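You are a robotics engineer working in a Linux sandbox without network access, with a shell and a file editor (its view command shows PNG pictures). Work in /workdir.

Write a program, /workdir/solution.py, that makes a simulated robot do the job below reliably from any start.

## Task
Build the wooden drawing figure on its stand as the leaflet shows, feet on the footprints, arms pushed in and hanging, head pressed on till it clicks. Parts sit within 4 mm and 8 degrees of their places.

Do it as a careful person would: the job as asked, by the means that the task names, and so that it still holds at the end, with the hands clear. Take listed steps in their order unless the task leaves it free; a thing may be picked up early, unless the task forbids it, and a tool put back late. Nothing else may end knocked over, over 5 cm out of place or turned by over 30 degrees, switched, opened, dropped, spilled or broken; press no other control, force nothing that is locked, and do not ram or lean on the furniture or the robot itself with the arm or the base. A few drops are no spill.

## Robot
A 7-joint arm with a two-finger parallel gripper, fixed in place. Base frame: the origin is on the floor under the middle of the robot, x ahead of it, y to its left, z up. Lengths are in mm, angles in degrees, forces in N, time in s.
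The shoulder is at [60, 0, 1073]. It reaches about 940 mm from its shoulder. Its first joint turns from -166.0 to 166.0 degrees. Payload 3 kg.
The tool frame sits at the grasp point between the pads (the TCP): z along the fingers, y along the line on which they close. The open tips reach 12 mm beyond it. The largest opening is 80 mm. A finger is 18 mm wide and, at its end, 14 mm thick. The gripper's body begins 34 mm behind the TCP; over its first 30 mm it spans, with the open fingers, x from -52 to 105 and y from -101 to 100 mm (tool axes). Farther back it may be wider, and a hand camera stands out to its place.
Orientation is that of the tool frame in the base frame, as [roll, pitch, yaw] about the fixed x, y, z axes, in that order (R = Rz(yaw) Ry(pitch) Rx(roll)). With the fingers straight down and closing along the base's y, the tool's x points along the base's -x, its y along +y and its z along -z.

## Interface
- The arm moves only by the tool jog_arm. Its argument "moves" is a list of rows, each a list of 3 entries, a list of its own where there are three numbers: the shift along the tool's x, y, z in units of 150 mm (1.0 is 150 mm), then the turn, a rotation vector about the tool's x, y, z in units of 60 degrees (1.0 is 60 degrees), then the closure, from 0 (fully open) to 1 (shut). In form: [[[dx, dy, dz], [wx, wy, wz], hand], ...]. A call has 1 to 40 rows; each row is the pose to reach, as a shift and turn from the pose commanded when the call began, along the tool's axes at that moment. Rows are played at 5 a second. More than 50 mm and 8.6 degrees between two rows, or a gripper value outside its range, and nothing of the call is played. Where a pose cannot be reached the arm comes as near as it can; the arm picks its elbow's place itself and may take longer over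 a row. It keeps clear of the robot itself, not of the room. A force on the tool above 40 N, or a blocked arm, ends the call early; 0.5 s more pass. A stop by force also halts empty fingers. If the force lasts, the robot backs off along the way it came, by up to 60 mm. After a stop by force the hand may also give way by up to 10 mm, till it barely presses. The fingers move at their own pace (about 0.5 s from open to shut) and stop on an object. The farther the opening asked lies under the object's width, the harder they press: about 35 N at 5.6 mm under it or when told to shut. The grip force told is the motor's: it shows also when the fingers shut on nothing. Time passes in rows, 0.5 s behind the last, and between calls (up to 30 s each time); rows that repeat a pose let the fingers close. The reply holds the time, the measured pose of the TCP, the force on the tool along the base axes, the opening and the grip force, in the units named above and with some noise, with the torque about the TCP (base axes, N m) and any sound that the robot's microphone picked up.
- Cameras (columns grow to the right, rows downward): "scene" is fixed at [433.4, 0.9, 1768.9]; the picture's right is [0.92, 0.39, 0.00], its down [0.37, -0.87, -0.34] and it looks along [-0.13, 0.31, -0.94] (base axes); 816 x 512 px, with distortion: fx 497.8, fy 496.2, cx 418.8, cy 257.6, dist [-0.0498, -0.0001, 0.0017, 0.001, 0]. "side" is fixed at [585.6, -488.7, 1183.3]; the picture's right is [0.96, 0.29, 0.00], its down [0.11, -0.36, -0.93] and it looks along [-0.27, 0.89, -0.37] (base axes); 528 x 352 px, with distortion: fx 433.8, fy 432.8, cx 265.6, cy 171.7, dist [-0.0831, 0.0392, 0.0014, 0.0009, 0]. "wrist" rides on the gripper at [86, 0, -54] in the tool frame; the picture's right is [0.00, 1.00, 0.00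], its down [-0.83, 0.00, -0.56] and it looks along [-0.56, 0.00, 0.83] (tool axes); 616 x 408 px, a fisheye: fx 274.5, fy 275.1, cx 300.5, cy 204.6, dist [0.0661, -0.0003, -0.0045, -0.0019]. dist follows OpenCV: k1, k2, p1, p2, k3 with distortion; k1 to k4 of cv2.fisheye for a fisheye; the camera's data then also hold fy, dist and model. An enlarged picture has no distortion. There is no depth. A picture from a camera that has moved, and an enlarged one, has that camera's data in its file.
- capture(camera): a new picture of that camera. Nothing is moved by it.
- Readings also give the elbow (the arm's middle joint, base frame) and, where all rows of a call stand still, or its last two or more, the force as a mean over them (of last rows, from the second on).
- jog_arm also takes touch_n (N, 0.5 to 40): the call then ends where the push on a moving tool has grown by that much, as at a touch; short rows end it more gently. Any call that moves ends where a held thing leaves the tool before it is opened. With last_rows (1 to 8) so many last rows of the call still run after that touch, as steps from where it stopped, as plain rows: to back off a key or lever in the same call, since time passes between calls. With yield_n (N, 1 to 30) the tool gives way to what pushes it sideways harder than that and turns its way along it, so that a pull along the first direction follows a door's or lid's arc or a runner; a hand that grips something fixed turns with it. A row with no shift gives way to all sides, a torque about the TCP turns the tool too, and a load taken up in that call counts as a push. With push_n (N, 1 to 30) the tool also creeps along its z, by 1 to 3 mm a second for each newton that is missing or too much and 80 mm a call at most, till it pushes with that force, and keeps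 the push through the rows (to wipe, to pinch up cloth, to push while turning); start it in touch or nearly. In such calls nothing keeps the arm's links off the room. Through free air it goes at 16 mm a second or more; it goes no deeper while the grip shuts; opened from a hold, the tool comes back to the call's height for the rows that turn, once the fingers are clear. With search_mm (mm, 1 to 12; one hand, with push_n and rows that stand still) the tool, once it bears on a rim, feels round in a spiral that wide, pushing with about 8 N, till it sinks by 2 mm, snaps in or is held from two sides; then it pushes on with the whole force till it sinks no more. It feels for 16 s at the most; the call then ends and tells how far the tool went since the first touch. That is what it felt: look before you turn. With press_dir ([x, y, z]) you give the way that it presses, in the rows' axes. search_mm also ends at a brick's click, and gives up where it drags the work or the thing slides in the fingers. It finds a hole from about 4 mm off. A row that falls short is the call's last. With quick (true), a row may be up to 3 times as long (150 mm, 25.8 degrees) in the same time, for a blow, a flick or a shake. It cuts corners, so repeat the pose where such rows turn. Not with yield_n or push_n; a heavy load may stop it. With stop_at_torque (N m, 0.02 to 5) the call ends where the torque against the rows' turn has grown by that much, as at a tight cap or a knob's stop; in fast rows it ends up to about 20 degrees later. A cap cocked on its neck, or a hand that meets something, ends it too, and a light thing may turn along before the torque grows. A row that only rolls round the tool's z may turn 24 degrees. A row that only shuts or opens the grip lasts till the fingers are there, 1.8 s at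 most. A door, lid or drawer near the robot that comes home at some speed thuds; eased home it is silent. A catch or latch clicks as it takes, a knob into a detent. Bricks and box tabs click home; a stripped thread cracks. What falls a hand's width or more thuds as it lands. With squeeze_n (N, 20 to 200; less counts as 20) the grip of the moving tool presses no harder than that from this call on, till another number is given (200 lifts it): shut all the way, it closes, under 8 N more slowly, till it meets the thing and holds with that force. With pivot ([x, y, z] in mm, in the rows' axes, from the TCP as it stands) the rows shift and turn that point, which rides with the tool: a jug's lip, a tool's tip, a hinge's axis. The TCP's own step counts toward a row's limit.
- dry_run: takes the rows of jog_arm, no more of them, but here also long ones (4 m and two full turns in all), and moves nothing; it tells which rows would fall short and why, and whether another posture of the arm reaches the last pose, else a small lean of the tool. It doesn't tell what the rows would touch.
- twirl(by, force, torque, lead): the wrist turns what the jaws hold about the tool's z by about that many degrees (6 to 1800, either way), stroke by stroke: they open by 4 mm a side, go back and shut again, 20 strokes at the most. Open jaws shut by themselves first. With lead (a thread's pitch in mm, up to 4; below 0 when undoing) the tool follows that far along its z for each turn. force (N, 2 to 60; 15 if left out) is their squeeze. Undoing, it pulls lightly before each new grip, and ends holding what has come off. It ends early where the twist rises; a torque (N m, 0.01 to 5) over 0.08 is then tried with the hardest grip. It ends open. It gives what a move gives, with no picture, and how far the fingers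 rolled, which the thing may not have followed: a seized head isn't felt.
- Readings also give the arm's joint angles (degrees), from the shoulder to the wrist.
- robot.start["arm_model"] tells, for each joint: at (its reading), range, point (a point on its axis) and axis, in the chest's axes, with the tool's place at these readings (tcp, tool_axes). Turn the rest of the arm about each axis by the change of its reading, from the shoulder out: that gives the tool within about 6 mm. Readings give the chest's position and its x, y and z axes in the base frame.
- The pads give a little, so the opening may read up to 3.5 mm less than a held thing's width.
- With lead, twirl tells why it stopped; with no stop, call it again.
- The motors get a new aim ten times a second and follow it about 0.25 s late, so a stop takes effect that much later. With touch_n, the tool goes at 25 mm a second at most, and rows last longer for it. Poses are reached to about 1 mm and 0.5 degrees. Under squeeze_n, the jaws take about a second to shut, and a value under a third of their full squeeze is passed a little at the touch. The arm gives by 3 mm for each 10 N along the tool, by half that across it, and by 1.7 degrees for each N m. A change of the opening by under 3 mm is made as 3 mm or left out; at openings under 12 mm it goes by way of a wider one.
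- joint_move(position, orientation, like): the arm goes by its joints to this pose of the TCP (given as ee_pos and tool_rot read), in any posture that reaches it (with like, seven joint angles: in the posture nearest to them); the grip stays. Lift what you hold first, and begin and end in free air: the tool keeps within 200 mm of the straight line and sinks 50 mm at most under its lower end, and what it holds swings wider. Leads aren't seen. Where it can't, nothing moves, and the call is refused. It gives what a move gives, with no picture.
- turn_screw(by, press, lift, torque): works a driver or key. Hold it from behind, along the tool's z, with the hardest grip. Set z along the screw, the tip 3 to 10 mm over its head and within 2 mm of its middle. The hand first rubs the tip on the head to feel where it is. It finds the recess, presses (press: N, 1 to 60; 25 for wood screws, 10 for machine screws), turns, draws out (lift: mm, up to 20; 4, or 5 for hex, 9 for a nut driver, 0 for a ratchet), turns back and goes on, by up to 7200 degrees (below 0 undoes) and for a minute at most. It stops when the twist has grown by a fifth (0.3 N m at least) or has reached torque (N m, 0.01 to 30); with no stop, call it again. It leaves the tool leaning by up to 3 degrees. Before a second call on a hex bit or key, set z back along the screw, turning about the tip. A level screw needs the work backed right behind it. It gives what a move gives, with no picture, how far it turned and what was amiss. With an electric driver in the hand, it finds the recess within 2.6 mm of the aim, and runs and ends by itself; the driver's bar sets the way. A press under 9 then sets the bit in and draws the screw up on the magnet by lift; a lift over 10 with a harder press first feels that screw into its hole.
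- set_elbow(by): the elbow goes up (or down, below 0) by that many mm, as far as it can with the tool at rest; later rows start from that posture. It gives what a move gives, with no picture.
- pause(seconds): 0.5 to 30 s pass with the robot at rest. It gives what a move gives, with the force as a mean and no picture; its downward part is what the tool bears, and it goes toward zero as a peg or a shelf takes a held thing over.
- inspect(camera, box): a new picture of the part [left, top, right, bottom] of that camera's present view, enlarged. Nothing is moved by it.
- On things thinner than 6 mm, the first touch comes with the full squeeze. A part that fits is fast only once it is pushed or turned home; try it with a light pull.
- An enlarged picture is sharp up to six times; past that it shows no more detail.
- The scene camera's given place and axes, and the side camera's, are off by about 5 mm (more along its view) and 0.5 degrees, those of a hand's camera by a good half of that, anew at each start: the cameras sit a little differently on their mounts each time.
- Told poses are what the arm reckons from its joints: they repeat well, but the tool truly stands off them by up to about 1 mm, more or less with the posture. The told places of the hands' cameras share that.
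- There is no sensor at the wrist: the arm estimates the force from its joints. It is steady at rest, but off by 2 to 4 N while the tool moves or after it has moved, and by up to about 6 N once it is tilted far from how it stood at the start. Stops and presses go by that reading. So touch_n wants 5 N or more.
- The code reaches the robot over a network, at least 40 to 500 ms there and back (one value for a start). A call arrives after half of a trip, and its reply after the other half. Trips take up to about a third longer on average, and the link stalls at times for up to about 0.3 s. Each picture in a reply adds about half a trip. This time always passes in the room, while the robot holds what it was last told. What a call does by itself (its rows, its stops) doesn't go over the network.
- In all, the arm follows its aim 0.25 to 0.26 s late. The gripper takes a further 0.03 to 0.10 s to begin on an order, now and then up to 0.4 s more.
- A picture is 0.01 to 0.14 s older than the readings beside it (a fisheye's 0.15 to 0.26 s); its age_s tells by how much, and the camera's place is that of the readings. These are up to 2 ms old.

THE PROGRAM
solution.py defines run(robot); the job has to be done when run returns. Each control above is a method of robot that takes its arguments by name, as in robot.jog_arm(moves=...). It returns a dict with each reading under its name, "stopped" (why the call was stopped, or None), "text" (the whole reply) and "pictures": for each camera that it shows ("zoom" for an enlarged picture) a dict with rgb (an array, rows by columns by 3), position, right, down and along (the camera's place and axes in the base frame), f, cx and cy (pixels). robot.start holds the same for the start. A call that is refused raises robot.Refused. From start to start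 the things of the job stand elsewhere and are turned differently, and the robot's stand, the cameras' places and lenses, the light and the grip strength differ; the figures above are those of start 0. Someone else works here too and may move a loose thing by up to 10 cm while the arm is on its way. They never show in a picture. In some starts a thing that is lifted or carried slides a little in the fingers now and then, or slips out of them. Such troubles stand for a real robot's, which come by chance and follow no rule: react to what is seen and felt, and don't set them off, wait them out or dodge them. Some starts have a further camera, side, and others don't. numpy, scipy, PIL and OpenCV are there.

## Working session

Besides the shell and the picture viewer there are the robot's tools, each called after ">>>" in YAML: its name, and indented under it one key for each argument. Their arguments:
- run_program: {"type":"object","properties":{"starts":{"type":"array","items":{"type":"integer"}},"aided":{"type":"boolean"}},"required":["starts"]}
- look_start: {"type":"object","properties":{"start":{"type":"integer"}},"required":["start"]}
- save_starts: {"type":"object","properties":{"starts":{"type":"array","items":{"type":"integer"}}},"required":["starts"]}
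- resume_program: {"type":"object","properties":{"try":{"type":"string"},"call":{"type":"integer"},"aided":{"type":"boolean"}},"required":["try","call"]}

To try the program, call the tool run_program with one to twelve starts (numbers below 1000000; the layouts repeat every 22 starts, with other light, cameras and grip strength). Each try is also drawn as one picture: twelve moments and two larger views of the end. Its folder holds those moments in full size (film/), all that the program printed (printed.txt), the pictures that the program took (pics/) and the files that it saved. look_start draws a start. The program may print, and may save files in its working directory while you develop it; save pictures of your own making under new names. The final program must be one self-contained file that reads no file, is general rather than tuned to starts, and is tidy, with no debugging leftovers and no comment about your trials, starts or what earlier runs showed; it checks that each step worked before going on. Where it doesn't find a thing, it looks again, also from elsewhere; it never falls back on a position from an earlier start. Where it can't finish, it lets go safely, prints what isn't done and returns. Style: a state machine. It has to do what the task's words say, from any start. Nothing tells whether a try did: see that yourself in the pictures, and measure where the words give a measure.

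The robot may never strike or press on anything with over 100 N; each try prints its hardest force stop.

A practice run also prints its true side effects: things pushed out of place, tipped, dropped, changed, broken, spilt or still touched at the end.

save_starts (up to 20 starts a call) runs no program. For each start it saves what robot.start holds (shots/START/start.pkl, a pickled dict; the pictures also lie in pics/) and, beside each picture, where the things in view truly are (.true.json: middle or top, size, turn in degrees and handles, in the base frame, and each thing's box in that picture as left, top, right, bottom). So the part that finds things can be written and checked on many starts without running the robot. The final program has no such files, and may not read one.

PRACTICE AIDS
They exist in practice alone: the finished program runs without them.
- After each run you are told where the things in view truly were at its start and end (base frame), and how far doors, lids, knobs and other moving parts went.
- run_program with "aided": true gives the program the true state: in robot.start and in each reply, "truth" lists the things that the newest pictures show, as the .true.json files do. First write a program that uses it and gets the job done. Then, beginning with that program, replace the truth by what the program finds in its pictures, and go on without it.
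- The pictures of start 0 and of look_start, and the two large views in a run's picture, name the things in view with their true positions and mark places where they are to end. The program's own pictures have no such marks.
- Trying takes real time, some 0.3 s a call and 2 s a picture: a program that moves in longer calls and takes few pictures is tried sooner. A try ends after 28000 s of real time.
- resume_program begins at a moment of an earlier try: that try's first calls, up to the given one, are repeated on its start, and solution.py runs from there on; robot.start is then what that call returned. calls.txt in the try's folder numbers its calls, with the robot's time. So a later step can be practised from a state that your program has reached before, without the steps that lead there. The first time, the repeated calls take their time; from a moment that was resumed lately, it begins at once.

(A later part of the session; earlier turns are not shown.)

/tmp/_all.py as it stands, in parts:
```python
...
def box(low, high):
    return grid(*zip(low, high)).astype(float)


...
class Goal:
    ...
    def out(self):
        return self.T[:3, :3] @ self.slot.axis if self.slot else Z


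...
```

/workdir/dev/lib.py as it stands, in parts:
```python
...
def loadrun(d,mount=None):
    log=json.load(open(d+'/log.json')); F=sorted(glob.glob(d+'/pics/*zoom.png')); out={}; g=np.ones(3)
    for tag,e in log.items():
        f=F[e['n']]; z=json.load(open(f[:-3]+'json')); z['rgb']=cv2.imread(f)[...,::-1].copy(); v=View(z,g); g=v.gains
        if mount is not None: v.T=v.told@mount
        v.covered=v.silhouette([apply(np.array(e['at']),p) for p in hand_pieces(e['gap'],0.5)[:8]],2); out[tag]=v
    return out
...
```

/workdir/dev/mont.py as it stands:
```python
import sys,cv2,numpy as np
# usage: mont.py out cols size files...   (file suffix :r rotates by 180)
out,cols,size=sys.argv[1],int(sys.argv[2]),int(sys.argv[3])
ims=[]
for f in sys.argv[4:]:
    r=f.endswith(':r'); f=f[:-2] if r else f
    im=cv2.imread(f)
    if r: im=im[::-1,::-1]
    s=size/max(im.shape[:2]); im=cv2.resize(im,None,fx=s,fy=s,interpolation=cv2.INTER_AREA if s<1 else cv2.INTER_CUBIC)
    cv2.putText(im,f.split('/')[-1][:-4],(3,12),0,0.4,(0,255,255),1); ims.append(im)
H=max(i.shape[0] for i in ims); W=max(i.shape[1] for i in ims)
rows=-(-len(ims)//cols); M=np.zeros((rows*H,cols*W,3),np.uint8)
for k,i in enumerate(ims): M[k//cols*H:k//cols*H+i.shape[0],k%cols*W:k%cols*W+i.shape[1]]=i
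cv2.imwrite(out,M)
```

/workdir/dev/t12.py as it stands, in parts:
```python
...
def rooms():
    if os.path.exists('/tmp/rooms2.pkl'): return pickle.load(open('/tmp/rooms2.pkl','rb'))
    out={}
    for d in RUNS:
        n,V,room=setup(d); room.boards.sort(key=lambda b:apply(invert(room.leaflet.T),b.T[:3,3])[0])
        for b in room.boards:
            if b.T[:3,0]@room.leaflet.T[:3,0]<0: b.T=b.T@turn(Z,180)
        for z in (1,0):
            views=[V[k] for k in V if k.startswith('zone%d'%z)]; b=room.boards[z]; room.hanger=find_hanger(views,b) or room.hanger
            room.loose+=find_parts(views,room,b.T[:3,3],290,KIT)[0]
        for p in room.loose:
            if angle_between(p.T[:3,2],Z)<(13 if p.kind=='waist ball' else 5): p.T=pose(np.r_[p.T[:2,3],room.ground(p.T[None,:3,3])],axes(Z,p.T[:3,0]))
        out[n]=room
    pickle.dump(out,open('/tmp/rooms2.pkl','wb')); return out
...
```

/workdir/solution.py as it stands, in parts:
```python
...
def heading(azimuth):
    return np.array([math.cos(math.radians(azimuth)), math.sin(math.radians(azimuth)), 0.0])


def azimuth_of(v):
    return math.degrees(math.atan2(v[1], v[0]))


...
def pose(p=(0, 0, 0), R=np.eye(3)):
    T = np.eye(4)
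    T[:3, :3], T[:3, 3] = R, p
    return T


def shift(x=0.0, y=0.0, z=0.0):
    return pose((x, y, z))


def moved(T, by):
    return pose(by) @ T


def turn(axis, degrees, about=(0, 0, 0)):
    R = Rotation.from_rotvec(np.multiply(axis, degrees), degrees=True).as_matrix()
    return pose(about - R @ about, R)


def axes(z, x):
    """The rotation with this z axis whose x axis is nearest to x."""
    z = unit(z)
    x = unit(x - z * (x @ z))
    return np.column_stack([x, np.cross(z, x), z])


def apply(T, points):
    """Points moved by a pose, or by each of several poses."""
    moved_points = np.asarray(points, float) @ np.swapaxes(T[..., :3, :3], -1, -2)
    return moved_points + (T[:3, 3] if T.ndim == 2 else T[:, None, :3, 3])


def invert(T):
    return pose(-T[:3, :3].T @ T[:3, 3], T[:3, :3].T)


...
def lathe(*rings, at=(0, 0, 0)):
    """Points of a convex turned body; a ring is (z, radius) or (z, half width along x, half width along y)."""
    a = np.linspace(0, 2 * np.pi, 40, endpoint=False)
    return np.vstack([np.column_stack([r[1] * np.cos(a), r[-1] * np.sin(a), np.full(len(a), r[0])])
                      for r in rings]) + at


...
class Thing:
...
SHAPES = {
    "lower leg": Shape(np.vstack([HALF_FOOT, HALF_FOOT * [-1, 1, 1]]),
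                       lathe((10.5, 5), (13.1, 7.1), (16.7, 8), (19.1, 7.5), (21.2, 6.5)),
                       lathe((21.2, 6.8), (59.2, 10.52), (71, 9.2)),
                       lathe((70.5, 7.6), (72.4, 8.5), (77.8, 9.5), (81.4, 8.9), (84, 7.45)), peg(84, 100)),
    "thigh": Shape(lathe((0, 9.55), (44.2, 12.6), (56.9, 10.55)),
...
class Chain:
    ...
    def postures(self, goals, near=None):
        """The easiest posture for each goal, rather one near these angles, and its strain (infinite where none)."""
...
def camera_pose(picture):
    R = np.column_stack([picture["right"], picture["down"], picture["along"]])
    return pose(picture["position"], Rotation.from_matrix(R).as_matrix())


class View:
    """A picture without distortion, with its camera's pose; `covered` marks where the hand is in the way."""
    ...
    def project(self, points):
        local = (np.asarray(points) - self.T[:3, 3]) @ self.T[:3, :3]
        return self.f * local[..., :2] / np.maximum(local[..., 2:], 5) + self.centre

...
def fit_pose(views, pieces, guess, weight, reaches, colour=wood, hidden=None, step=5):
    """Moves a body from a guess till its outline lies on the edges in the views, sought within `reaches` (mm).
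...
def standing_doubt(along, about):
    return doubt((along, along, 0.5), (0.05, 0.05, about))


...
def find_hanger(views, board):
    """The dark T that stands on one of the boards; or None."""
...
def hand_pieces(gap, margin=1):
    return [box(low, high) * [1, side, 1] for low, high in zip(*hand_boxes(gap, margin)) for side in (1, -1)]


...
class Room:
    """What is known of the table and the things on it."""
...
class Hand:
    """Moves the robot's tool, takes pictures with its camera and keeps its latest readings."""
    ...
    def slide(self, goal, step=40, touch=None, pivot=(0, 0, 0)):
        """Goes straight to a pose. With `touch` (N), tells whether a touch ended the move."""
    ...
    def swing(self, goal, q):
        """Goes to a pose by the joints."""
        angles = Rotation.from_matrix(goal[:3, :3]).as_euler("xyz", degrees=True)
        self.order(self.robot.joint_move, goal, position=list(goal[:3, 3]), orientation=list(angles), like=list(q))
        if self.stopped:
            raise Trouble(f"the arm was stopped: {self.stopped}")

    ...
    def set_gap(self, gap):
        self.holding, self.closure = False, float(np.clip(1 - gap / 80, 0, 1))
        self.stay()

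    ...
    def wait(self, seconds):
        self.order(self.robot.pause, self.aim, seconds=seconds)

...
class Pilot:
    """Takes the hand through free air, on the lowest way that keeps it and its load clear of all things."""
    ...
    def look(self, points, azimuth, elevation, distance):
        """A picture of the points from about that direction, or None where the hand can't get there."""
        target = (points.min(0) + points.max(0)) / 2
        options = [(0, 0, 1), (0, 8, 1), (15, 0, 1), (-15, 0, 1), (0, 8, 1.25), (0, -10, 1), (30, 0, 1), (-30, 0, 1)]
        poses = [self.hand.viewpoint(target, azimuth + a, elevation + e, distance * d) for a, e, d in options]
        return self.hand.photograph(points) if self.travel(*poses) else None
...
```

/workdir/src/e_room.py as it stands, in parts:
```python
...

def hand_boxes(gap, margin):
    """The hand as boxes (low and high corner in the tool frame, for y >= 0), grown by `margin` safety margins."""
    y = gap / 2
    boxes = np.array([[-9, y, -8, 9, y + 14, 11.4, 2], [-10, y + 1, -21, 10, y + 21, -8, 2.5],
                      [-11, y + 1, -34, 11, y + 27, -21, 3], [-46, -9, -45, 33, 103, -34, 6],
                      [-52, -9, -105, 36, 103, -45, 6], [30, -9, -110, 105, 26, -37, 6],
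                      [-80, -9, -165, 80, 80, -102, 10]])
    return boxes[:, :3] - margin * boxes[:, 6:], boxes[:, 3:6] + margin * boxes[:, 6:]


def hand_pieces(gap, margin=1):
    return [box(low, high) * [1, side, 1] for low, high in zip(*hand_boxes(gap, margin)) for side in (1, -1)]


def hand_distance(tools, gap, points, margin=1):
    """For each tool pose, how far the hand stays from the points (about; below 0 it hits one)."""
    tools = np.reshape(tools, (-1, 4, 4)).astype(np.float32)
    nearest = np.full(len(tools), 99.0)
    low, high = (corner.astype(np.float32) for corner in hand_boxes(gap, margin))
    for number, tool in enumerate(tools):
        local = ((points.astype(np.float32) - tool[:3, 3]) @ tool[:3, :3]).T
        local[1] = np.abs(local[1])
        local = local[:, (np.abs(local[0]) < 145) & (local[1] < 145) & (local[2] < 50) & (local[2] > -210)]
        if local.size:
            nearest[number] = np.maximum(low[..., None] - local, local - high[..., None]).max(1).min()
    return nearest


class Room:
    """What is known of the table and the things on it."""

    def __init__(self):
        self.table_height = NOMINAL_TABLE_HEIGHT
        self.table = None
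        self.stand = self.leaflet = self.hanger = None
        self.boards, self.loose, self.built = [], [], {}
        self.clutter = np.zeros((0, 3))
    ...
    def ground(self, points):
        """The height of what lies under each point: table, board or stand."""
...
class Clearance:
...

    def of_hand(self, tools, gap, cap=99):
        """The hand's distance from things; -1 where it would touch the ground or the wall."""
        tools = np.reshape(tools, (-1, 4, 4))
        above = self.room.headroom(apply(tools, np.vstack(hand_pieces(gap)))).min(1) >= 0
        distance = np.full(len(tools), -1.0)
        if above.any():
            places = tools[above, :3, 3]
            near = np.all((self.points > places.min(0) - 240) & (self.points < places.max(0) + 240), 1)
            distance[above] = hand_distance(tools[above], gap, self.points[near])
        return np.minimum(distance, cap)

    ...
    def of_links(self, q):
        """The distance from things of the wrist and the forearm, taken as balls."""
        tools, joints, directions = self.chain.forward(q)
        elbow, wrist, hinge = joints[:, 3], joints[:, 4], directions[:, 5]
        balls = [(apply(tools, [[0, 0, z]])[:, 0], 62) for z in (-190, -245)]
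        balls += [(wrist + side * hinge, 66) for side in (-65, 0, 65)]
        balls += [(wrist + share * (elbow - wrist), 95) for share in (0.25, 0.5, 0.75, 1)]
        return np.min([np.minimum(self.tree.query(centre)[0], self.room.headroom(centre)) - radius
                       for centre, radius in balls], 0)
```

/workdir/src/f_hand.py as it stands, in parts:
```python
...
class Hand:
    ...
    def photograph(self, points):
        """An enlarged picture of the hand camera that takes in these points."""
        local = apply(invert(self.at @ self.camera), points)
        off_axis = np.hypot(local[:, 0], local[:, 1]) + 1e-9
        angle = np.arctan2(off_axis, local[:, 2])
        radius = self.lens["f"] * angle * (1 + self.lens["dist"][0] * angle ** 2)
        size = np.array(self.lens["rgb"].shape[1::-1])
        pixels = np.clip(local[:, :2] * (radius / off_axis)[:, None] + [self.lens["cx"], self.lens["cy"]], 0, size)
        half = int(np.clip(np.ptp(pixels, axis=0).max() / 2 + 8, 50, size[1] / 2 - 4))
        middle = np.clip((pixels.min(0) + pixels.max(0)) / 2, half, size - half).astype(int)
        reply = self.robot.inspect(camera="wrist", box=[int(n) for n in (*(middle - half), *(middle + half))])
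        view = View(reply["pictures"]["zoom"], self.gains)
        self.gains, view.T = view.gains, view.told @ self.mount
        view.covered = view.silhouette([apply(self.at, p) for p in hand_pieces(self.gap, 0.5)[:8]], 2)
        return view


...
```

View /tmp/m.png

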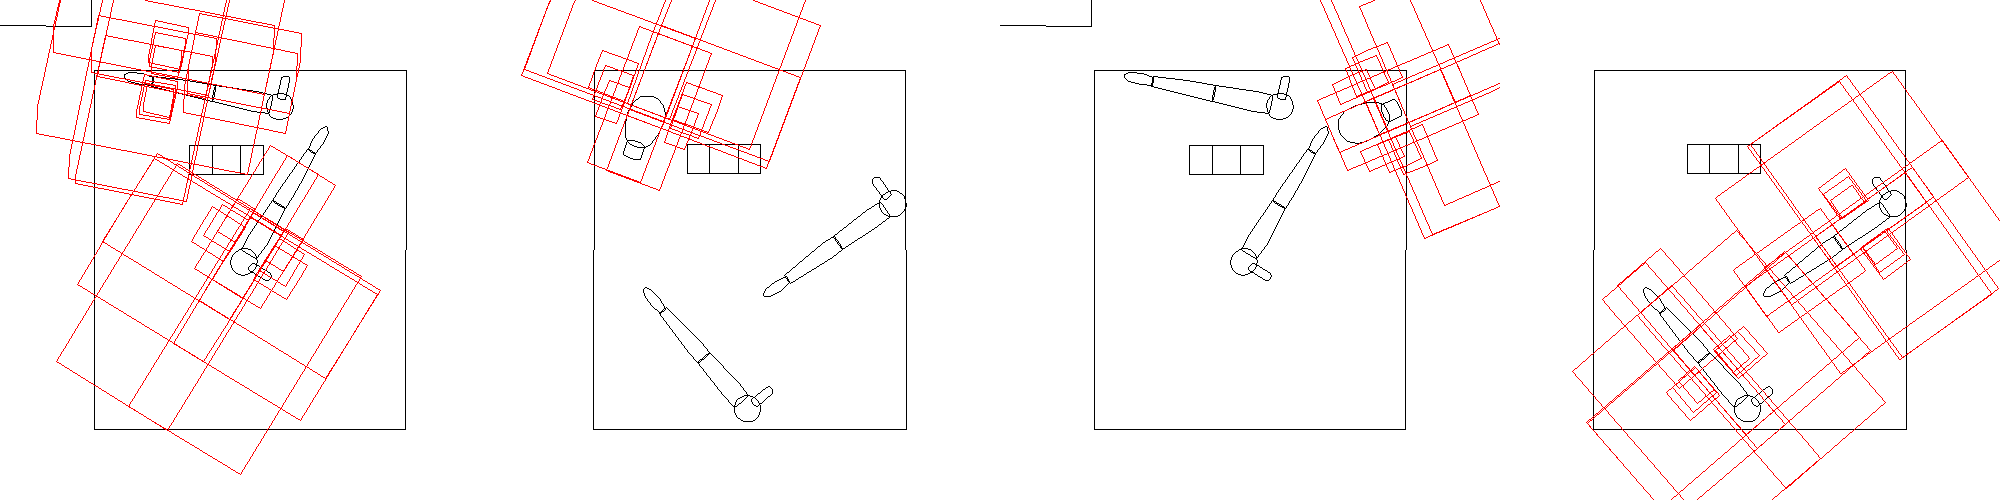

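```bash
cd /workdir && cat > dev/e15.py <<'E'
def run(robot):
    hand=Hand(robot); room=Room(); pilot=Pilot(hand,room)
    hand.slide(moved(hand.at,Z*(1150-hand.at[2,3])))
    cam=camera_pose(robot.start['pictures']['side']); P=cam[:3,3]+heading(azimuth_of(cam[:3,2]))*480; P[2]=1075; a=azimuth_of(-cam[:3,2])
    poses=[pose(P,axes(-Z,heading(a+d))) for d in (90,180,0)]+[pose(P+heading(a)*60+Z*20,axes(heading(a)+Z*0.2,Z))]
    for k,T in enumerate(poses):
        q,s=hand.chain.postures(T,near=hand.q); print(k,s); hand.swing(T,q[0]); hand.wait(.5)
        c=apply(T,[10,0,-85 if k<3 else -40]); d=apply(invert(cam),c); u=433*d[:2]/d[2]+[265.6,171.7]; h=433*150/d[2]
        r=robot.inspect(camera='side',box=[int(max(0,u[0]-h)),int(max(0,u[1]-h)),int(u[0]+h),int(min(352,u[1]+h))]); v=View(r['pictures']['zoom'],np.ones(3))
        im=r['pictures']['zoom']['rgb'][...,::-1].copy()
        for p in hand_pieces(80,0): cv2.polylines(im,[cv2.convexHull(v.project(apply(hand.at,p)).astype(np.int32))],True,(0,0,255))
        cv2.imwrite('o%d.png'%k,im)
E
cat src/[a-y]_*.py dev/e15.py > solution.py
```

```text
(no output)
```

>>> run_program:
  starts: [0]
  aided: true

```text
start 0: the program ran to its end; ended at 30 s after 13 calls; force stops 0; side effects: none; picture: runs/019_start0/film.png
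truly, at the start (base frame, mm): figure stand middle [384.0, 360.0, 761.0], turned -32.0 degrees; wooden lower leg middle [187.0, 592.0, 799.0], turned 89.0 degrees; wooden thigh middle [117.0, 540.0, 791.0], turned -82.0 degrees; wooden arm middle [524.0, 243.0, 756.0], turned -102.0 degrees; wooden lower leg middle [174.0, 711.0, 799.0], turned -113.0 degrees; wooden thigh middle [86.0, 738.0, 791.0], turned 71.0 degrees; wooden arm middle [494.0, 141.0, 756.0], turned 138.0 degrees; wooden hip block middle [636.0, 153.0, 784.0], turned -63.0 degrees; wooden waist ball middle [133.0, 461.0, 758.0], turned -126.0 degrees; wooden chest block middle [593.0, 50.0, 786.0], turned -36.0 degrees; wooden head middle [529.0, 103.0, 762.0], turned 14.0 degrees; leg parts board middle [140.0, 642.0, 749.0], turned -45.0 degrees
truly, at the end (base frame, mm): figure stand middle [384.0, 360.0, 761.0], turned -32.0 degrees; wooden lower leg middle [187.0, 592.0, 799.0], turned 89.0 degrees; wooden thigh middle [117.0, 540.0, 791.0], turned -82.0 degrees; wooden arm middle [524.0, 243.0, 756.0], turned -102.0 degrees; wooden lower leg middle [174.0, 711.0, 799.0], turned -113.0 degrees; wooden thigh middle [86.0, 738.0, 791.0], turned 71.0 degrees; wooden arm middle [494.0, 141.0, 756.0], turned 138.0 degrees; wooden hip block middle [636.0, 153.0, 784.0], turned -63.0 degrees; wooden waist ball middle [133.0, 461.0, 758.0], turned -126.0 degrees; wooden chest block middle [593.0, 50.0, 786.0], turned -36.0 degrees; wooden head middle [529.0, 103.0, 762.0], turned 14.0 degrees
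0 [0.22977234]
1 [0.00341111]
2 [0.01472582]
3 [0.7197564]
```

```bash
cd /workdir && python dev/mont.py /tmp/m.png 4 480 runs/019_start0/o?.png
```

```text
(no output)
```

View /tmp/m.png

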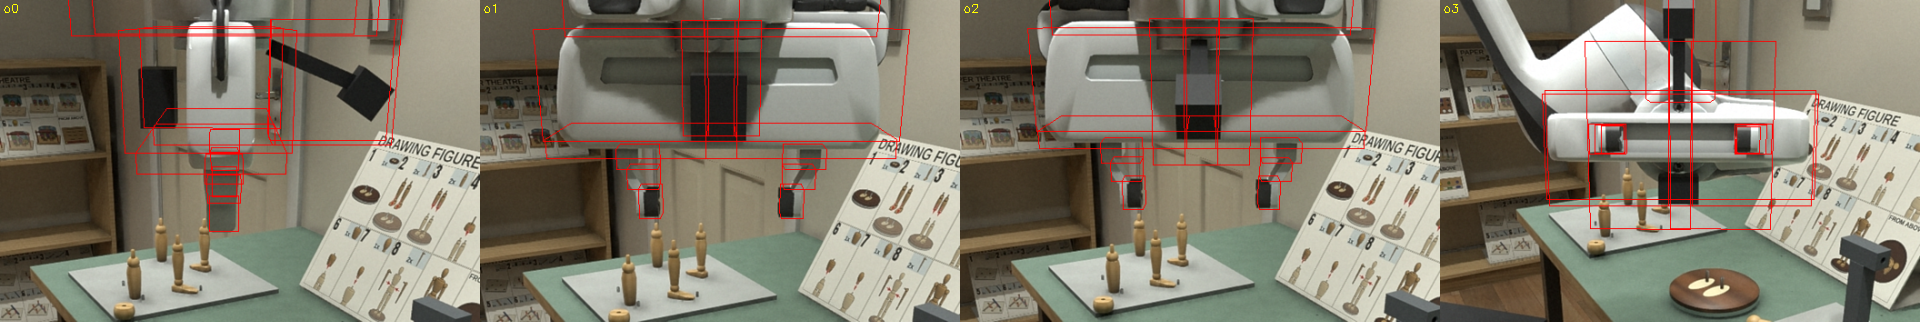

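```bash
cd /workdir && python - <<'E'
s=open('dev/e15.py').read()
s=s.replace("P[2]=1075","P[2]=1100").replace("*480","*400").replace("for d in (90,180,0)]+[pose(P+heading(a)*60+Z*20,axes(heading(a)+Z*0.2,Z))]","for d in (90,180)]")
s=s.replace("c=apply(T,[10,0,-85 if k<3 else -40])","c=apply(T,[10,0,-70])").replace("h=433*150","h=433*115")
s=s.replace("""        for p in hand_pieces(80,0): cv2.polylines(im,[cv2.convexHull(v.project(apply(hand.at,p)).astype(np.int32))],True,(0,0,255))
""","""        for x in range(-120,121,20):
            for z in range(-200,21,20):
                u=v.project(apply(hand.at,[x,0,z] if k==0 else [0,x,z])).astype(int); cv2.circle(im,tuple(u.tolist()),3 if x==0 and z==0 else 1,(0,0,255),-1)
""").replace("for k,T in enumerate(poses):","for k,T in enumerate(poses+[moved(p,Z*-110) for p in poses]):").replace("apply(T,[10,0,-70])","apply(T,[10,0,-70 if k<2 else -170])").replace("range(-200,21,20)","range(-280,21,20)").replace("if k==0 else","if k%2==0 else")
open('dev/e15.py','w').write(s)
E
cat src/[a-y]_*.py dev/e15.py > solution.py
```

```text
(no output)
```

>>> run_program:
  starts: [0]
  aided: true

```text
start 0: the program ran to its end; ended at 36 s after 13 calls; force stops 0; side effects: none; picture: runs/020_start0/film.png
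truly, at the start (base frame, mm): figure stand middle [384.0, 360.0, 761.0], turned -32.0 degrees; wooden lower leg middle [187.0, 592.0, 799.0], turned 89.0 degrees; wooden thigh middle [117.0, 540.0, 791.0], turned -82.0 degrees; wooden arm middle [524.0, 243.0, 756.0], turned -102.0 degrees; wooden lower leg middle [174.0, 711.0, 799.0], turned -113.0 degrees; wooden thigh middle [86.0, 738.0, 791.0], turned 71.0 degrees; wooden arm middle [494.0, 141.0, 756.0], turned 138.0 degrees; wooden hip block middle [636.0, 153.0, 784.0], turned -63.0 degrees; wooden waist ball middle [133.0, 461.0, 758.0], turned -126.0 degrees; wooden chest block middle [593.0, 50.0, 786.0], turned -36.0 degrees; wooden head middle [529.0, 103.0, 762.0], turned 14.0 degrees; leg parts board middle [140.0, 642.0, 749.0], turned -45.0 degrees
truly, at the end (base frame, mm): figure stand middle [384.0, 360.0, 761.0], turned -32.0 degrees; wooden lower leg middle [187.0, 592.0, 799.0], turned 89.0 degrees; wooden thigh middle [117.0, 540.0, 791.0], turned -82.0 degrees; wooden arm middle [524.0, 243.0, 756.0], turned -102.0 degrees; wooden lower leg middle [174.0, 711.0, 799.0], turned -113.0 degrees; wooden thigh middle [86.0, 738.0, 791.0], turned 71.0 degrees; wooden arm middle [494.0, 141.0, 756.0], turned 138.0 degrees; wooden hip block middle [636.0, 153.0, 784.0], turned -63.0 degrees; wooden waist ball middle [133.0, 461.0, 758.0], turned -126.0 degrees; wooden chest block middle [593.0, 50.0, 786.0], turned -36.0 degrees; wooden head middle [529.0, 103.0, 762.0], turned 14.0 degrees; body parts board middle [567.0, 186.0, 820.0], turned -43.0 degrees
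0 [1.00073613]
1 [0.00185068]
2 [2.06611538]
3 [0.00116239]
```

```bash
cd /workdir && python dev/mont.py /tmp/m.png 2 700 runs/020_start0/o?.png
```

```text
(no output)
```

View /tmp/m.png

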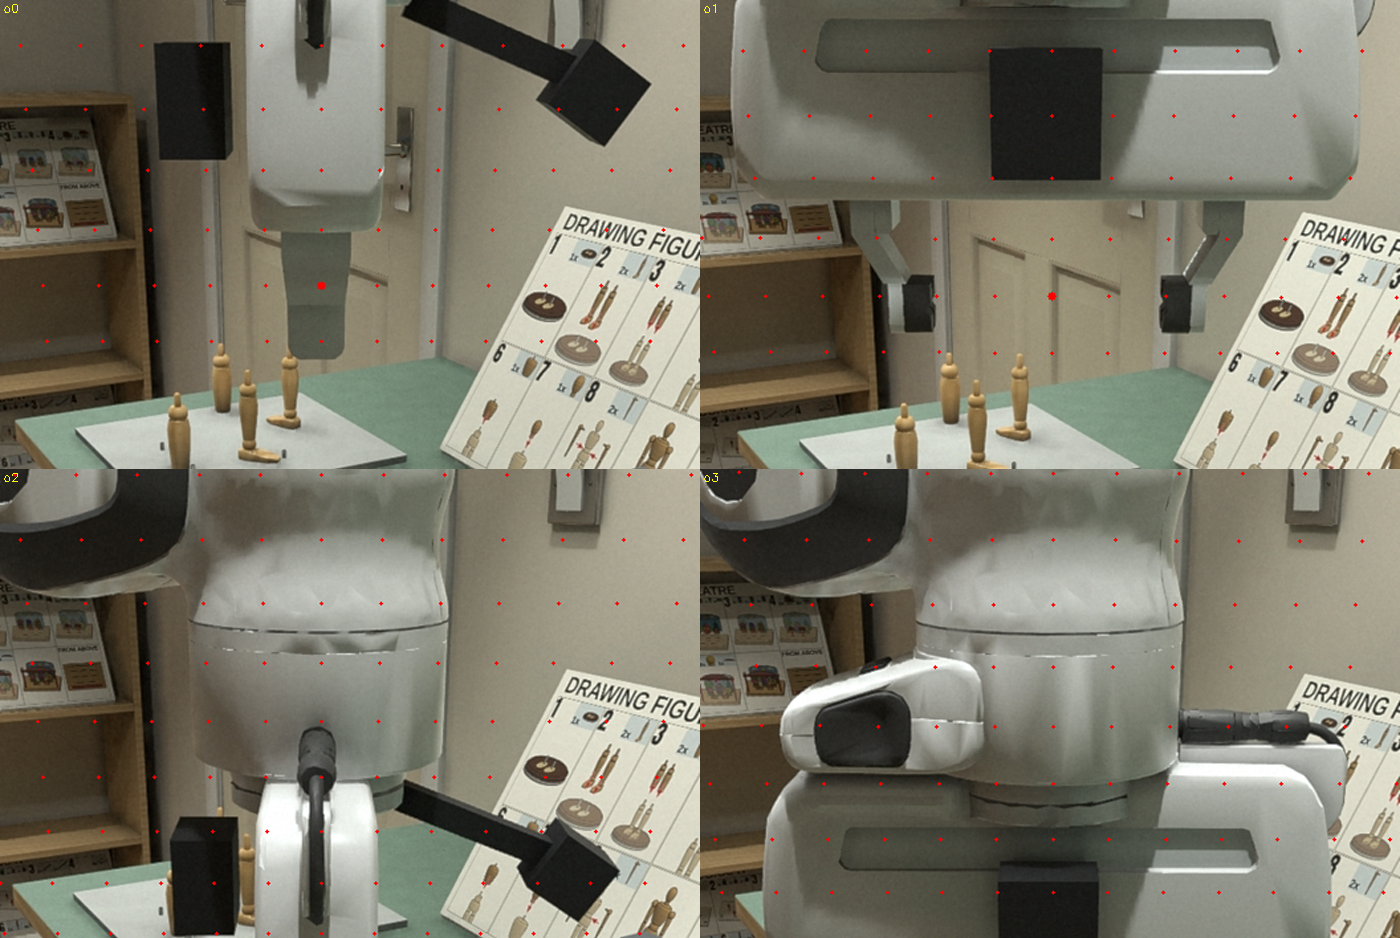

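```bash
cd /workdir && cat > dev/e16.py <<'E'
def run(robot):
    hand=Hand(robot); room=Room(); pilot=Pilot(hand,room); hand.mount=pose([-0.24,-1.73,-2.68],Rotation.from_rotvec([0.07,-0.18,-0.28],degrees=True).as_matrix())
    hand.slide(moved(hand.at,Z*(1150-hand.at[2,3])))
    B=Thing('board',pose([567,186,750])@turn(Z,-43)); c=B.T[:3,3]; a=azimuth_of(-c)
    views=[pilot.look(c+lathe((0,215),(60,215)),a+da,el,450) for da,el in ((-75,58),(0,85),(30,55),(85,60))]
    H=find_hanger(views,B).T
    if H[:3,0]@B.T[:3,0]<0: H=H@turn(Z,180)
    print(H[:3,3],azimuth_of(H[:3,0])); e=H[:3,0]; tip=apply(H,[-30.5,0,140]); hand.set_gap(20)
    for s,y,z,x0 in ((-1,80,-55,60),(-1,50,-55,60),(-1,0,-60,70),(-1,-50,-88,60),(-1,-55,-122,100),(-1,55,-122,100),(-1,0,-122,100),(1,80,-55,60),(1,45,-55,125),(1,30,-65,125),(1,0,-65,125),(1,0,-122,125)):
        R=axes(-Z,e*s); T=pose(tip,R)@shift(-s*x0,-y,-z)
        hand.slide(moved(hand.at,Z*(960-hand.at[2,3]))); U=moved(T,Z*(960-T[2,3])); q,_=hand.chain.postures(U,near=hand.q); hand.swing(U,q[0])
        if hand.slide(T,touch=8,step=10): print('blocked on the way down',apply(invert(hand.at),tip).round(1)); continue
        hit=hand.slide(moved(T,e*(x0-15)),touch=6,step=3); print(s,y,z,hit,apply(invert(hand.at),tip).round(1)); hand.slide(T)
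    hand.slide(moved(hand.at,Z*100))
E
cat src/[a-y]_*.py dev/e16.py > solution.py
```

```text
(no output)
```

>>> run_program:
  starts: [0]
  aided: true

```text
start 0: the program ran to its end; ended at 229 s after 76 calls; force stops 0; side effects: none; picture: runs/021_start0/film.png
truly, at the start (base frame, mm): figure stand middle [384.0, 360.0, 761.0], turned -32.0 degrees; wooden lower leg middle [187.0, 592.0, 799.0], turned 89.0 degrees; wooden thigh middle [117.0, 540.0, 791.0], turned -82.0 degrees; wooden arm middle [524.0, 243.0, 756.0], turned -102.0 degrees; wooden lower leg middle [174.0, 711.0, 799.0], turned -113.0 degrees; wooden thigh middle [86.0, 738.0, 791.0], turned 71.0 degrees; wooden arm middle [494.0, 141.0, 756.0], turned 138.0 degrees; wooden hip block middle [636.0, 153.0, 784.0], turned -63.0 degrees; wooden waist ball middle [133.0, 461.0, 758.0], turned -126.0 degrees; wooden chest block middle [593.0, 50.0, 786.0], turned -36.0 degrees; wooden head middle [529.0, 103.0, 762.0], turned 14.0 degrees; leg parts board middle [140.0, 642.0, 749.0], turned -45.0 degrees
truly, at the end (base frame, mm): figure stand middle [384.0, 360.0, 761.0], turned -32.0 degrees; wooden lower leg middle [187.0, 592.0, 799.0], turned 89.0 degrees; wooden thigh middle [117.0, 540.0, 791.0], turned -82.0 degrees; wooden arm middle [638.0, 176.0, 756.0], turned -107.0 degrees; wooden lower leg middle [174.0, 711.0, 799.0], turned -113.0 degrees; wooden thigh middle [86.0, 738.0, 791.0], turned 71.0 degrees; wooden arm middle [544.0, 115.0, 756.0], turned 122.0 degrees; wooden hip block middle [684.0, 91.0, 784.0], turned -78.0 degrees; wooden waist ball middle [133.0, 461.0, 758.0], turned -126.0 degrees; wooden chest block middle [616.0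, 2.0, 786.0], turned -52.0 degrees; wooden head middle [567.0, 71.0, 762.0], turned -2.0 degrees; drawing figure leaflet middle [580.0, 609.0, 873.0], turned -47.0 degrees; body parts board middle [628.0, 139.0, 820.0], turned -58.0 degrees
[604.25023296 253.44536155 750.22560887] -42.54946512972528
-1 80 -55 False [-15.8  79.7 -55.1]
-1 50 -55 False [-15.4  49.6 -55.2]
-1 0 -60 False [-14.9   0.4 -60. ]
-1 -50 -88 False [-16.2 -50.  -87.9]
-1 -55 -122 False [ -16.   -55.3 -122.2]
-1 55 -122 False [ -14.8   54.6 -122.4]
-1 0 -122 False [ -15.    -0.2 -122.6]
1 80 -55 False [ 14.3  80.5 -55.1]
1 45 -55 False [ 14.8  45.3 -55.3]
1 30 -65 False [ 15.   30.5 -65.2]
1 0 -65 False [ 15.5   0.4 -65.2]
1 0 -122 False [  14.5    0.8 -122.3]
```

```bash
cd /workdir && cat > dev/e16.py <<'E'
def run(robot):
    hand=Hand(robot); room=Room(); pilot=Pilot(hand,room); hand.mount=pose([-0.24,-1.73,-2.68],Rotation.from_rotvec([0.07,-0.18,-0.28],degrees=True).as_matrix())
    hand.slide(moved(hand.at,Z*(1150-hand.at[2,3])))
    H=pose([604.25,253.45,750.2])@turn(Z,-42.55); sh=SHAPES['hanger']
    def measure(H):
        P=apply(H,sh.corners); vs=[pilot.look(P,azimuth_of(-H[:3,3])+da,62,400) for da in (-35,45)]
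        return fit_pose(vs,sh.pieces,H,standing_doubt(10,5),(16,10,5,2,1,1),dark).T
    H=measure(H); hand.set_gap(20)
    for s,y,z,x0,x1 in ((-1,80,-55,60,16),(-1,45,-55,60,18),(-1,-45,-86,60,20),(-1,-60,-122,100,50),(-1,60,-122,100,25),(1,75,-55,60,16),(1,36,-55,125,22),(1,0,-60,125,100),(1,0,-124,125,38)):
        e=H[:3,0]; tip=apply(H,[-30.5,0,140]); R=axes(-Z,e*s); T=pose(tip,R)@shift(-s*x0,-y,-z)
        U=moved(T,Z*(1040-T[2,3])); q,_=hand.chain.postures(U,near=hand.q); hand.swing(U,q[0]); hand.slide(T)
        hand.slide(moved(T,e*(x0-x1)),touch=12,step=5); at=hand.at; hand.slide(T); hand.slide(U)
        H2=measure(H); print(s,y,z,'asked',x1,'bar end now at',apply(invert(at),apply(H2,[-30.5,0,140])).round(1),'pushed %.1f'%np.linalg.norm((H2-H)[:3,3])); H=H2
E
cat src/[a-y]_*.py dev/e16.py > solution.py
```

```text
(no output)
```

>>> run_program:
  starts: [0]
  aided: true

```text
start 0: the program ran to its end; ended at 196 s after 119 calls; force stops 0; side effects: none; picture: runs/022_start0/film.png
truly, at the start (base frame, mm): figure stand middle [384.0, 360.0, 761.0], turned -32.0 degrees; wooden lower leg middle [187.0, 592.0, 799.0], turned 89.0 degrees; wooden thigh middle [117.0, 540.0, 791.0], turned -82.0 degrees; wooden arm middle [524.0, 243.0, 756.0], turned -102.0 degrees; wooden lower leg middle [174.0, 711.0, 799.0], turned -113.0 degrees; wooden thigh middle [86.0, 738.0, 791.0], turned 71.0 degrees; wooden arm middle [494.0, 141.0, 756.0], turned 138.0 degrees; wooden hip block middle [636.0, 153.0, 784.0], turned -63.0 degrees; wooden waist ball middle [133.0, 461.0, 758.0], turned -126.0 degrees; wooden chest block middle [593.0, 50.0, 786.0], turned -36.0 degrees; wooden head middle [529.0, 103.0, 762.0], turned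 14.0 degrees; leg parts board middle [140.0, 642.0, 749.0], turned -45.0 degrees
truly, at the end (base frame, mm): figure stand middle [384.0, 360.0, 761.0], turned -32.0 degrees; wooden lower leg middle [187.0, 592.0, 799.0], turned 89.0 degrees; wooden thigh middle [117.0, 540.0, 791.0], turned -82.0 degrees; wooden arm middle [598.0, 164.0, 756.0], turned -91.0 degrees; wooden lower leg middle [174.0, 711.0, 799.0], turned -113.0 degrees; wooden thigh middle [86.0, 738.0, 791.0], turned 71.0 degrees; wooden arm middle [527.0, 105.0, 756.0], turned 126.0 degrees; wooden hip block middle [670.0, 89.0, 784.0], turned -75.0 degrees; wooden waist ball middle [133.0, 461.0, 758.0], turned -126.0 degrees; wooden chest block middle [606.0, -3.0, 786.0], turned -48.0 degrees; wooden head middle [554.0, 63.0, 762.0], turned 3.0 degrees; body parts board middle [609.0, 135.0, 820.0], turned -54.0 degrees
-1 80 -55 asked 16 bar end now at [-20.1  80.2 -54. ] pushed 2.3
-1 45 -55 asked 18 bar end now at [-20.   45.5 -55.8] pushed 1.5
-1 -45 -86 asked 20 bar end now at [-29.1 -45.6 -85.5] pushed 8.4
-1 -60 -122 asked 50 bar end now at [ -49.8  -60.  -121.8] pushed 1.0
-1 60 -122 asked 25 bar end now at [ -24.5   59.1 -121.8] pushed 0.5
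1 75 -55 asked 16 bar end now at [ 20.7  73.5 -53.7] pushed 3.7
1 36 -55 asked 22 bar end now at [ 22.6  36.1 -55.2] pushed 0.4
1 0 -60 asked 100 bar end now at [111.1  -0.2 -59.1] pushed 10.5
1 0 -124 asked 38 bar end now at [  38.3   -1.6 -123.4] pushed 1.2
```

```bash
cd /workdir && python - <<'E'
s=open('src/e_room.py').read()
a=s.index('def hand_boxes'); b=s.index('class Room:')
s=s[:a]+'''def hand_boxes(gap, margin):
    """The hand as boxes (low and high corners in the tool frame), grown by `margin` safety margins.

    The fingers come first, then the body, the box at its back, the camera, the flange, its handle and its lead.
    """
    y = gap / 2
    finger = np.array([[-9, y, -8, 9, y + 14, 11.4, 2], [-10, y + 1, -21, 10, y + 21, -8, 2.5],
                       [-11, y + 1, -34, 11, y + 27, -21, 3]])
    boxes = np.vstack([finger, finger[:, [0, 4, 2, 3, 1, 5, 6]] * [1, -1, 1, 1, -1, 1, 1],
                       [[-21, -103, -102, 21, 103, -34, 5], [-32, -50, -102, 32, 50, -76, 5],
                        [-53, -18, -82, 0, 18, -39, 5], [0, -18, -102, 112, 18, -40, 5],
                        [-45, -45, -165, 45, 45, -100, 6], [-66, -72, -150, 0, 0, -106, 4],
                        [-8, 0, -128, 8, 103, -100, 4]]])
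    return boxes[:, :3] - margin * boxes[:, 6:], boxes[:, 3:6] + margin * boxes[:, 6:]


def hand_pieces(gap, margin=1):
    corners = box((0, 0, 0), (1, 1, 1))
    return [low + corners * (high - low) for low, high in zip(*hand_boxes(gap, margin))]


def hand_distance(tools, gap, points, margin=1):
    """For each tool pose, how far the hand stays from the points (about, and 30 at most; below 0 it hits one)."""
    tools, points = np.reshape(tools, (-1, 4, 4)).astype(np.float32), points.T.astype(np.float32)
    low, high = (corner.astype(np.float32)[..., None] for corner in hand_boxes(gap, margin))
    middle, half = (low + high) / 2, (high - low) / 2
    nearest = np.zeros(len(tools))
    for number, tool in enumerate(tools):
        local = tool[:3, :3].T @ (points - tool[:3, 3:])
        local = local[:, np.all((local > low.min(0) - 30) & (local < high.max(0) + 30), 0)]
        nearest[number] = (np.abs(local - middle) - half).max(1).min(initial=30)
    return nearest


'''+s[b:]
s=s.replace("def of_hand(self, tools, gap, cap=99):","def of_hand(self, tools, gap):").replace("return np.minimum(distance, cap)","return distance")
s=s.replace("(apply(tools, [[0, 0, z]])[:, 0], 62) for z in (-190, -245)","(apply(tools, [[0, 0, z]])[:, 0], 55) for z in (-190, -245)")
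open('src/e_room.py','w').write(s)
s=open('src/f_hand.py').read()
s=s.replace("hand_pieces(self.gap, 0.5)[:8]","hand_pieces(self.gap, 0.5)[:7]")
open('src/f_hand.py','w').write(s)
s=open('dev/lib.py').read()
s=s.replace("0.5)[:8]","0.5)[:7]")
open('dev/lib.py','w').write(s)
s=open('dev/t12.py').read()
s=s.replace("        out[n]=room","            p.T=moved(p.T,-Z*np.min(p.corners[:,2]-room.ground(p.corners)))\n        out[n]=room")
open('dev/t12.py','w').write(s)
E
rm /tmp/rooms2.pkl; cd dev; python -c "
from t12 import *
rooms()"; python -m cProfile -s tottime t12.py 1 4 | head -50 | cut -c1-170
```

```text
== start 1
   left lower leg  tilt   0 cost  0.10 | tcp z  74.4 lean  10 open 21/37 | pick lean 10 | place lean 10 from -105 cam down spin 0 | exit [ 0.  0. 50.] t 14.8
   right lower leg tilt   0 cost  0.05 | tcp z  74.4 lean  10 open 21/37 | pick lean 10 | place lean 10 from  165 cam up spin 0 | exit [ 0.  0. 50.] t 2.7
   right thigh     tilt   0 cost  0.00 | tcp z  57.5 lean   0 open 25/41 | pick lean  0 | place lean  0 from  142 cam - spin 240 | exit [ 0.  0. 50.] t 6.7
   left thigh      tilt   0 cost  0.00 | tcp z  57.5 lean   0 open 25/41 | pick lean  0 | place lean  0 from  141 cam - spin 105 | exit [ 0.  0. 50.] t 0.8
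   hip block       tilt   0 cost  0.00 | tcp z  52.5 lean   0 open 7/23 | pick lean  0 | place lean  0 from  142 cam - spin 180 | exit [ 0.  0. 90.] t 1.3
   waist ball      tilt   0 cost  0.00 | tcp z  14.5 lean   0 open 34/50 | pick lean  0 | place lean  0 from  141 cam - spin 225 | exit [ 0.  0. 50.] t 1.2
   chest block     tilt   0 cost  0.00 | tcp z  49.5 lean   0 open 37/53 | pick lean  0 | place lean  0 from  141 cam - spin 0 | exit [ 0.  0. 50.] t 1.2
   head            tilt  73 cost  1.28 | tcp z  34.9 lean  70 open 31/47 | pick lean  3 | place lean 70 from   14 cam down spin 15 | exit [ 0.  0. 50.] t 1.4
   right arm       tilt  87 cost  5.75 | tcp z -38.9 lean  50 open 16/32 | pick lean 37 | place lean 28 from  128 cam down spin -25 | exit [-28. -28.  50.] t 14.4
   left arm        tilt  88 cost  3.21 | tcp z -90.7 lean 110 open 12/28 | pick lean 22 | place lean 55 from  -63 cam up spin -60 | exit [  0.   0. 140.] t 1.9
   trim left arm        tilt   0 cost  1.61 | tcp z -40.5 lean  50 open 16/32 | pick lean 50 | place lean 50 from   -6 cam down spin 0 | exit  t 20.8
   trim right arm       tilt   0 cost  2.55 | tcp z -52.2 lean  60 open 14/30 | pick lean 60 | place lean 60 from  174 cam up spin 0 | exit  t 35.7
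== start 4
   left lower leg  tilt  89 cost  1.47 | tcp z  74.1 lean  50 open 21/37 | pick lean 39 | place lean 50 from  179 cam down spin 0 | exit [ 0.  0. 50.] t 5.4
   right lower leg tilt   0 cost  0.00 | tcp z  74.5 lean   0 open 21/37 | pick lean  0 | place lean  0 from   36 cam - spin 0 | exit [ 0.  0. 50.] t 1.1
   right thigh     tilt   0 cost  0.00 | tcp z  57.5 lean   0 open 25/41 | pick lean  0 | place lean  0 from   36 cam - spin 180 | exit [ 0.  0. 50.] t 6.9
   left thigh      tilt   0 cost  0.00 | tcp z  57.5 lean   0 open 25/41 | pick lean  0 | place lean  0 from   32 cam - spin 285 | exit [ 0.  0. 50.] t 0.9
   hip block       tilt   0 cost  0.00 | tcp z  52.5 lean   0 open 7/23 | pick lean  0 | place lean  0 from   36 cam - spin 180 | exit [ 0.  0. 50.] t 1.3
   waist ball      tilt   0 cost  0.00 | tcp z  14.5 lean   0 open 34/50 | pick lean  0 | place lean  0 from   36 cam - spin 195 | exit [ 0.  0. 50.] t 1.2
   chest block     tilt   0 cost  0.31 | tcp z  49.4 lean  10 open 37/53 | pick lean 10 | place lean 10 from   -0 cam up spin 0 | exit [  0.   0. 110.] t 7.4
   NO PLAN head None
   right arm       tilt  88 cost  3.03 | tcp z -51.0 lean  60 open 14/30 | pick lean 28 | place lean 37 from  120 cam down spin -25 | exit [ 0.  0. 50.] t 25.6
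   left arm        tilt  91 cost  1.57 | tcp z -43.0 lean  80 open 16/32 | pick lean 11 | place lean 38 from  -60 cam down spin -45 | exit [40.  0. 80.] t 3.7
   trim left arm        tilt   0 cost  1.54 | tcp z -40.5 lean  50 open 16/32 | pick lean 50 | place lean 50 from    5 cam down spin 0 | exit  t 22.7
   trim right arm       tilt   0 cost  2.57 | tcp z -52.2 lean  60 open 14/30 | pick lean 60 | place lean 60 from  170 cam up spin 0 | exit  t 37.4
         38446678 function calls (38430455 primitive calls) in 218.252 seconds

   Ordered by: internal time

   ncalls  tottime  percall  cumtime  percall filename:lineno(function)
  1639865  107.774    0.000  107.774    0.000 {method 'reduce' of 'numpy.ufunc' objects}
    67210   38.914    0.001  139.573    0.002 _all.py:811(hand_distance)
    88985   11.437    0.000  165.147    0.002 _all.py:897(of_hand)
    30572    9.269    0.000   11.236    0.000 _all.py:258(forward)
     1556    6.859    0.004   27.828    0.018 _all.py:279(solve)
    88985    3.166    0.000   10.918    0.000 _all.py:806(hand_pieces)
     1206    3.019    0.003    4.235    0.004 _all.py:913(of_links)
    27810    2.610    0.000    2.808    0.000 _linalg.py:557(inv)
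    99842    2.435    0.000    7.355    0.000 _all.py:840(ground)
   156195    2.280    0.000    4.070    0.000 _all.py:790(hand_boxes)
   392169    2.175    0.000    2.789    0.000 _all.py:64(apply)
   268561    1.501    0.000    2.081    0.000 _stride_tricks_impl.py:340(_broadcast_to)
    26250    1.255    0.000    2.442    0.000 _all.py:273(strain)
   150146    1.236    0.000    1.376    0.000 shape_base.py:380(stack)
   746990    1.167    0.000    1.574    0.000 _twodim_base_impl.py:176(eye)
   299614    1.095    0.000    2.207    0.000 _all.py:70(invert)
  2790229    0.781    0.000    0.781    0.000 {built-in method numpy.asanyarray}
      149    0.770    0.005    0.784    0.005 _all.py:908(of_load)
   245334    0.741    0.000    2.298    0.000 shape_base.py:220(vstack)
```

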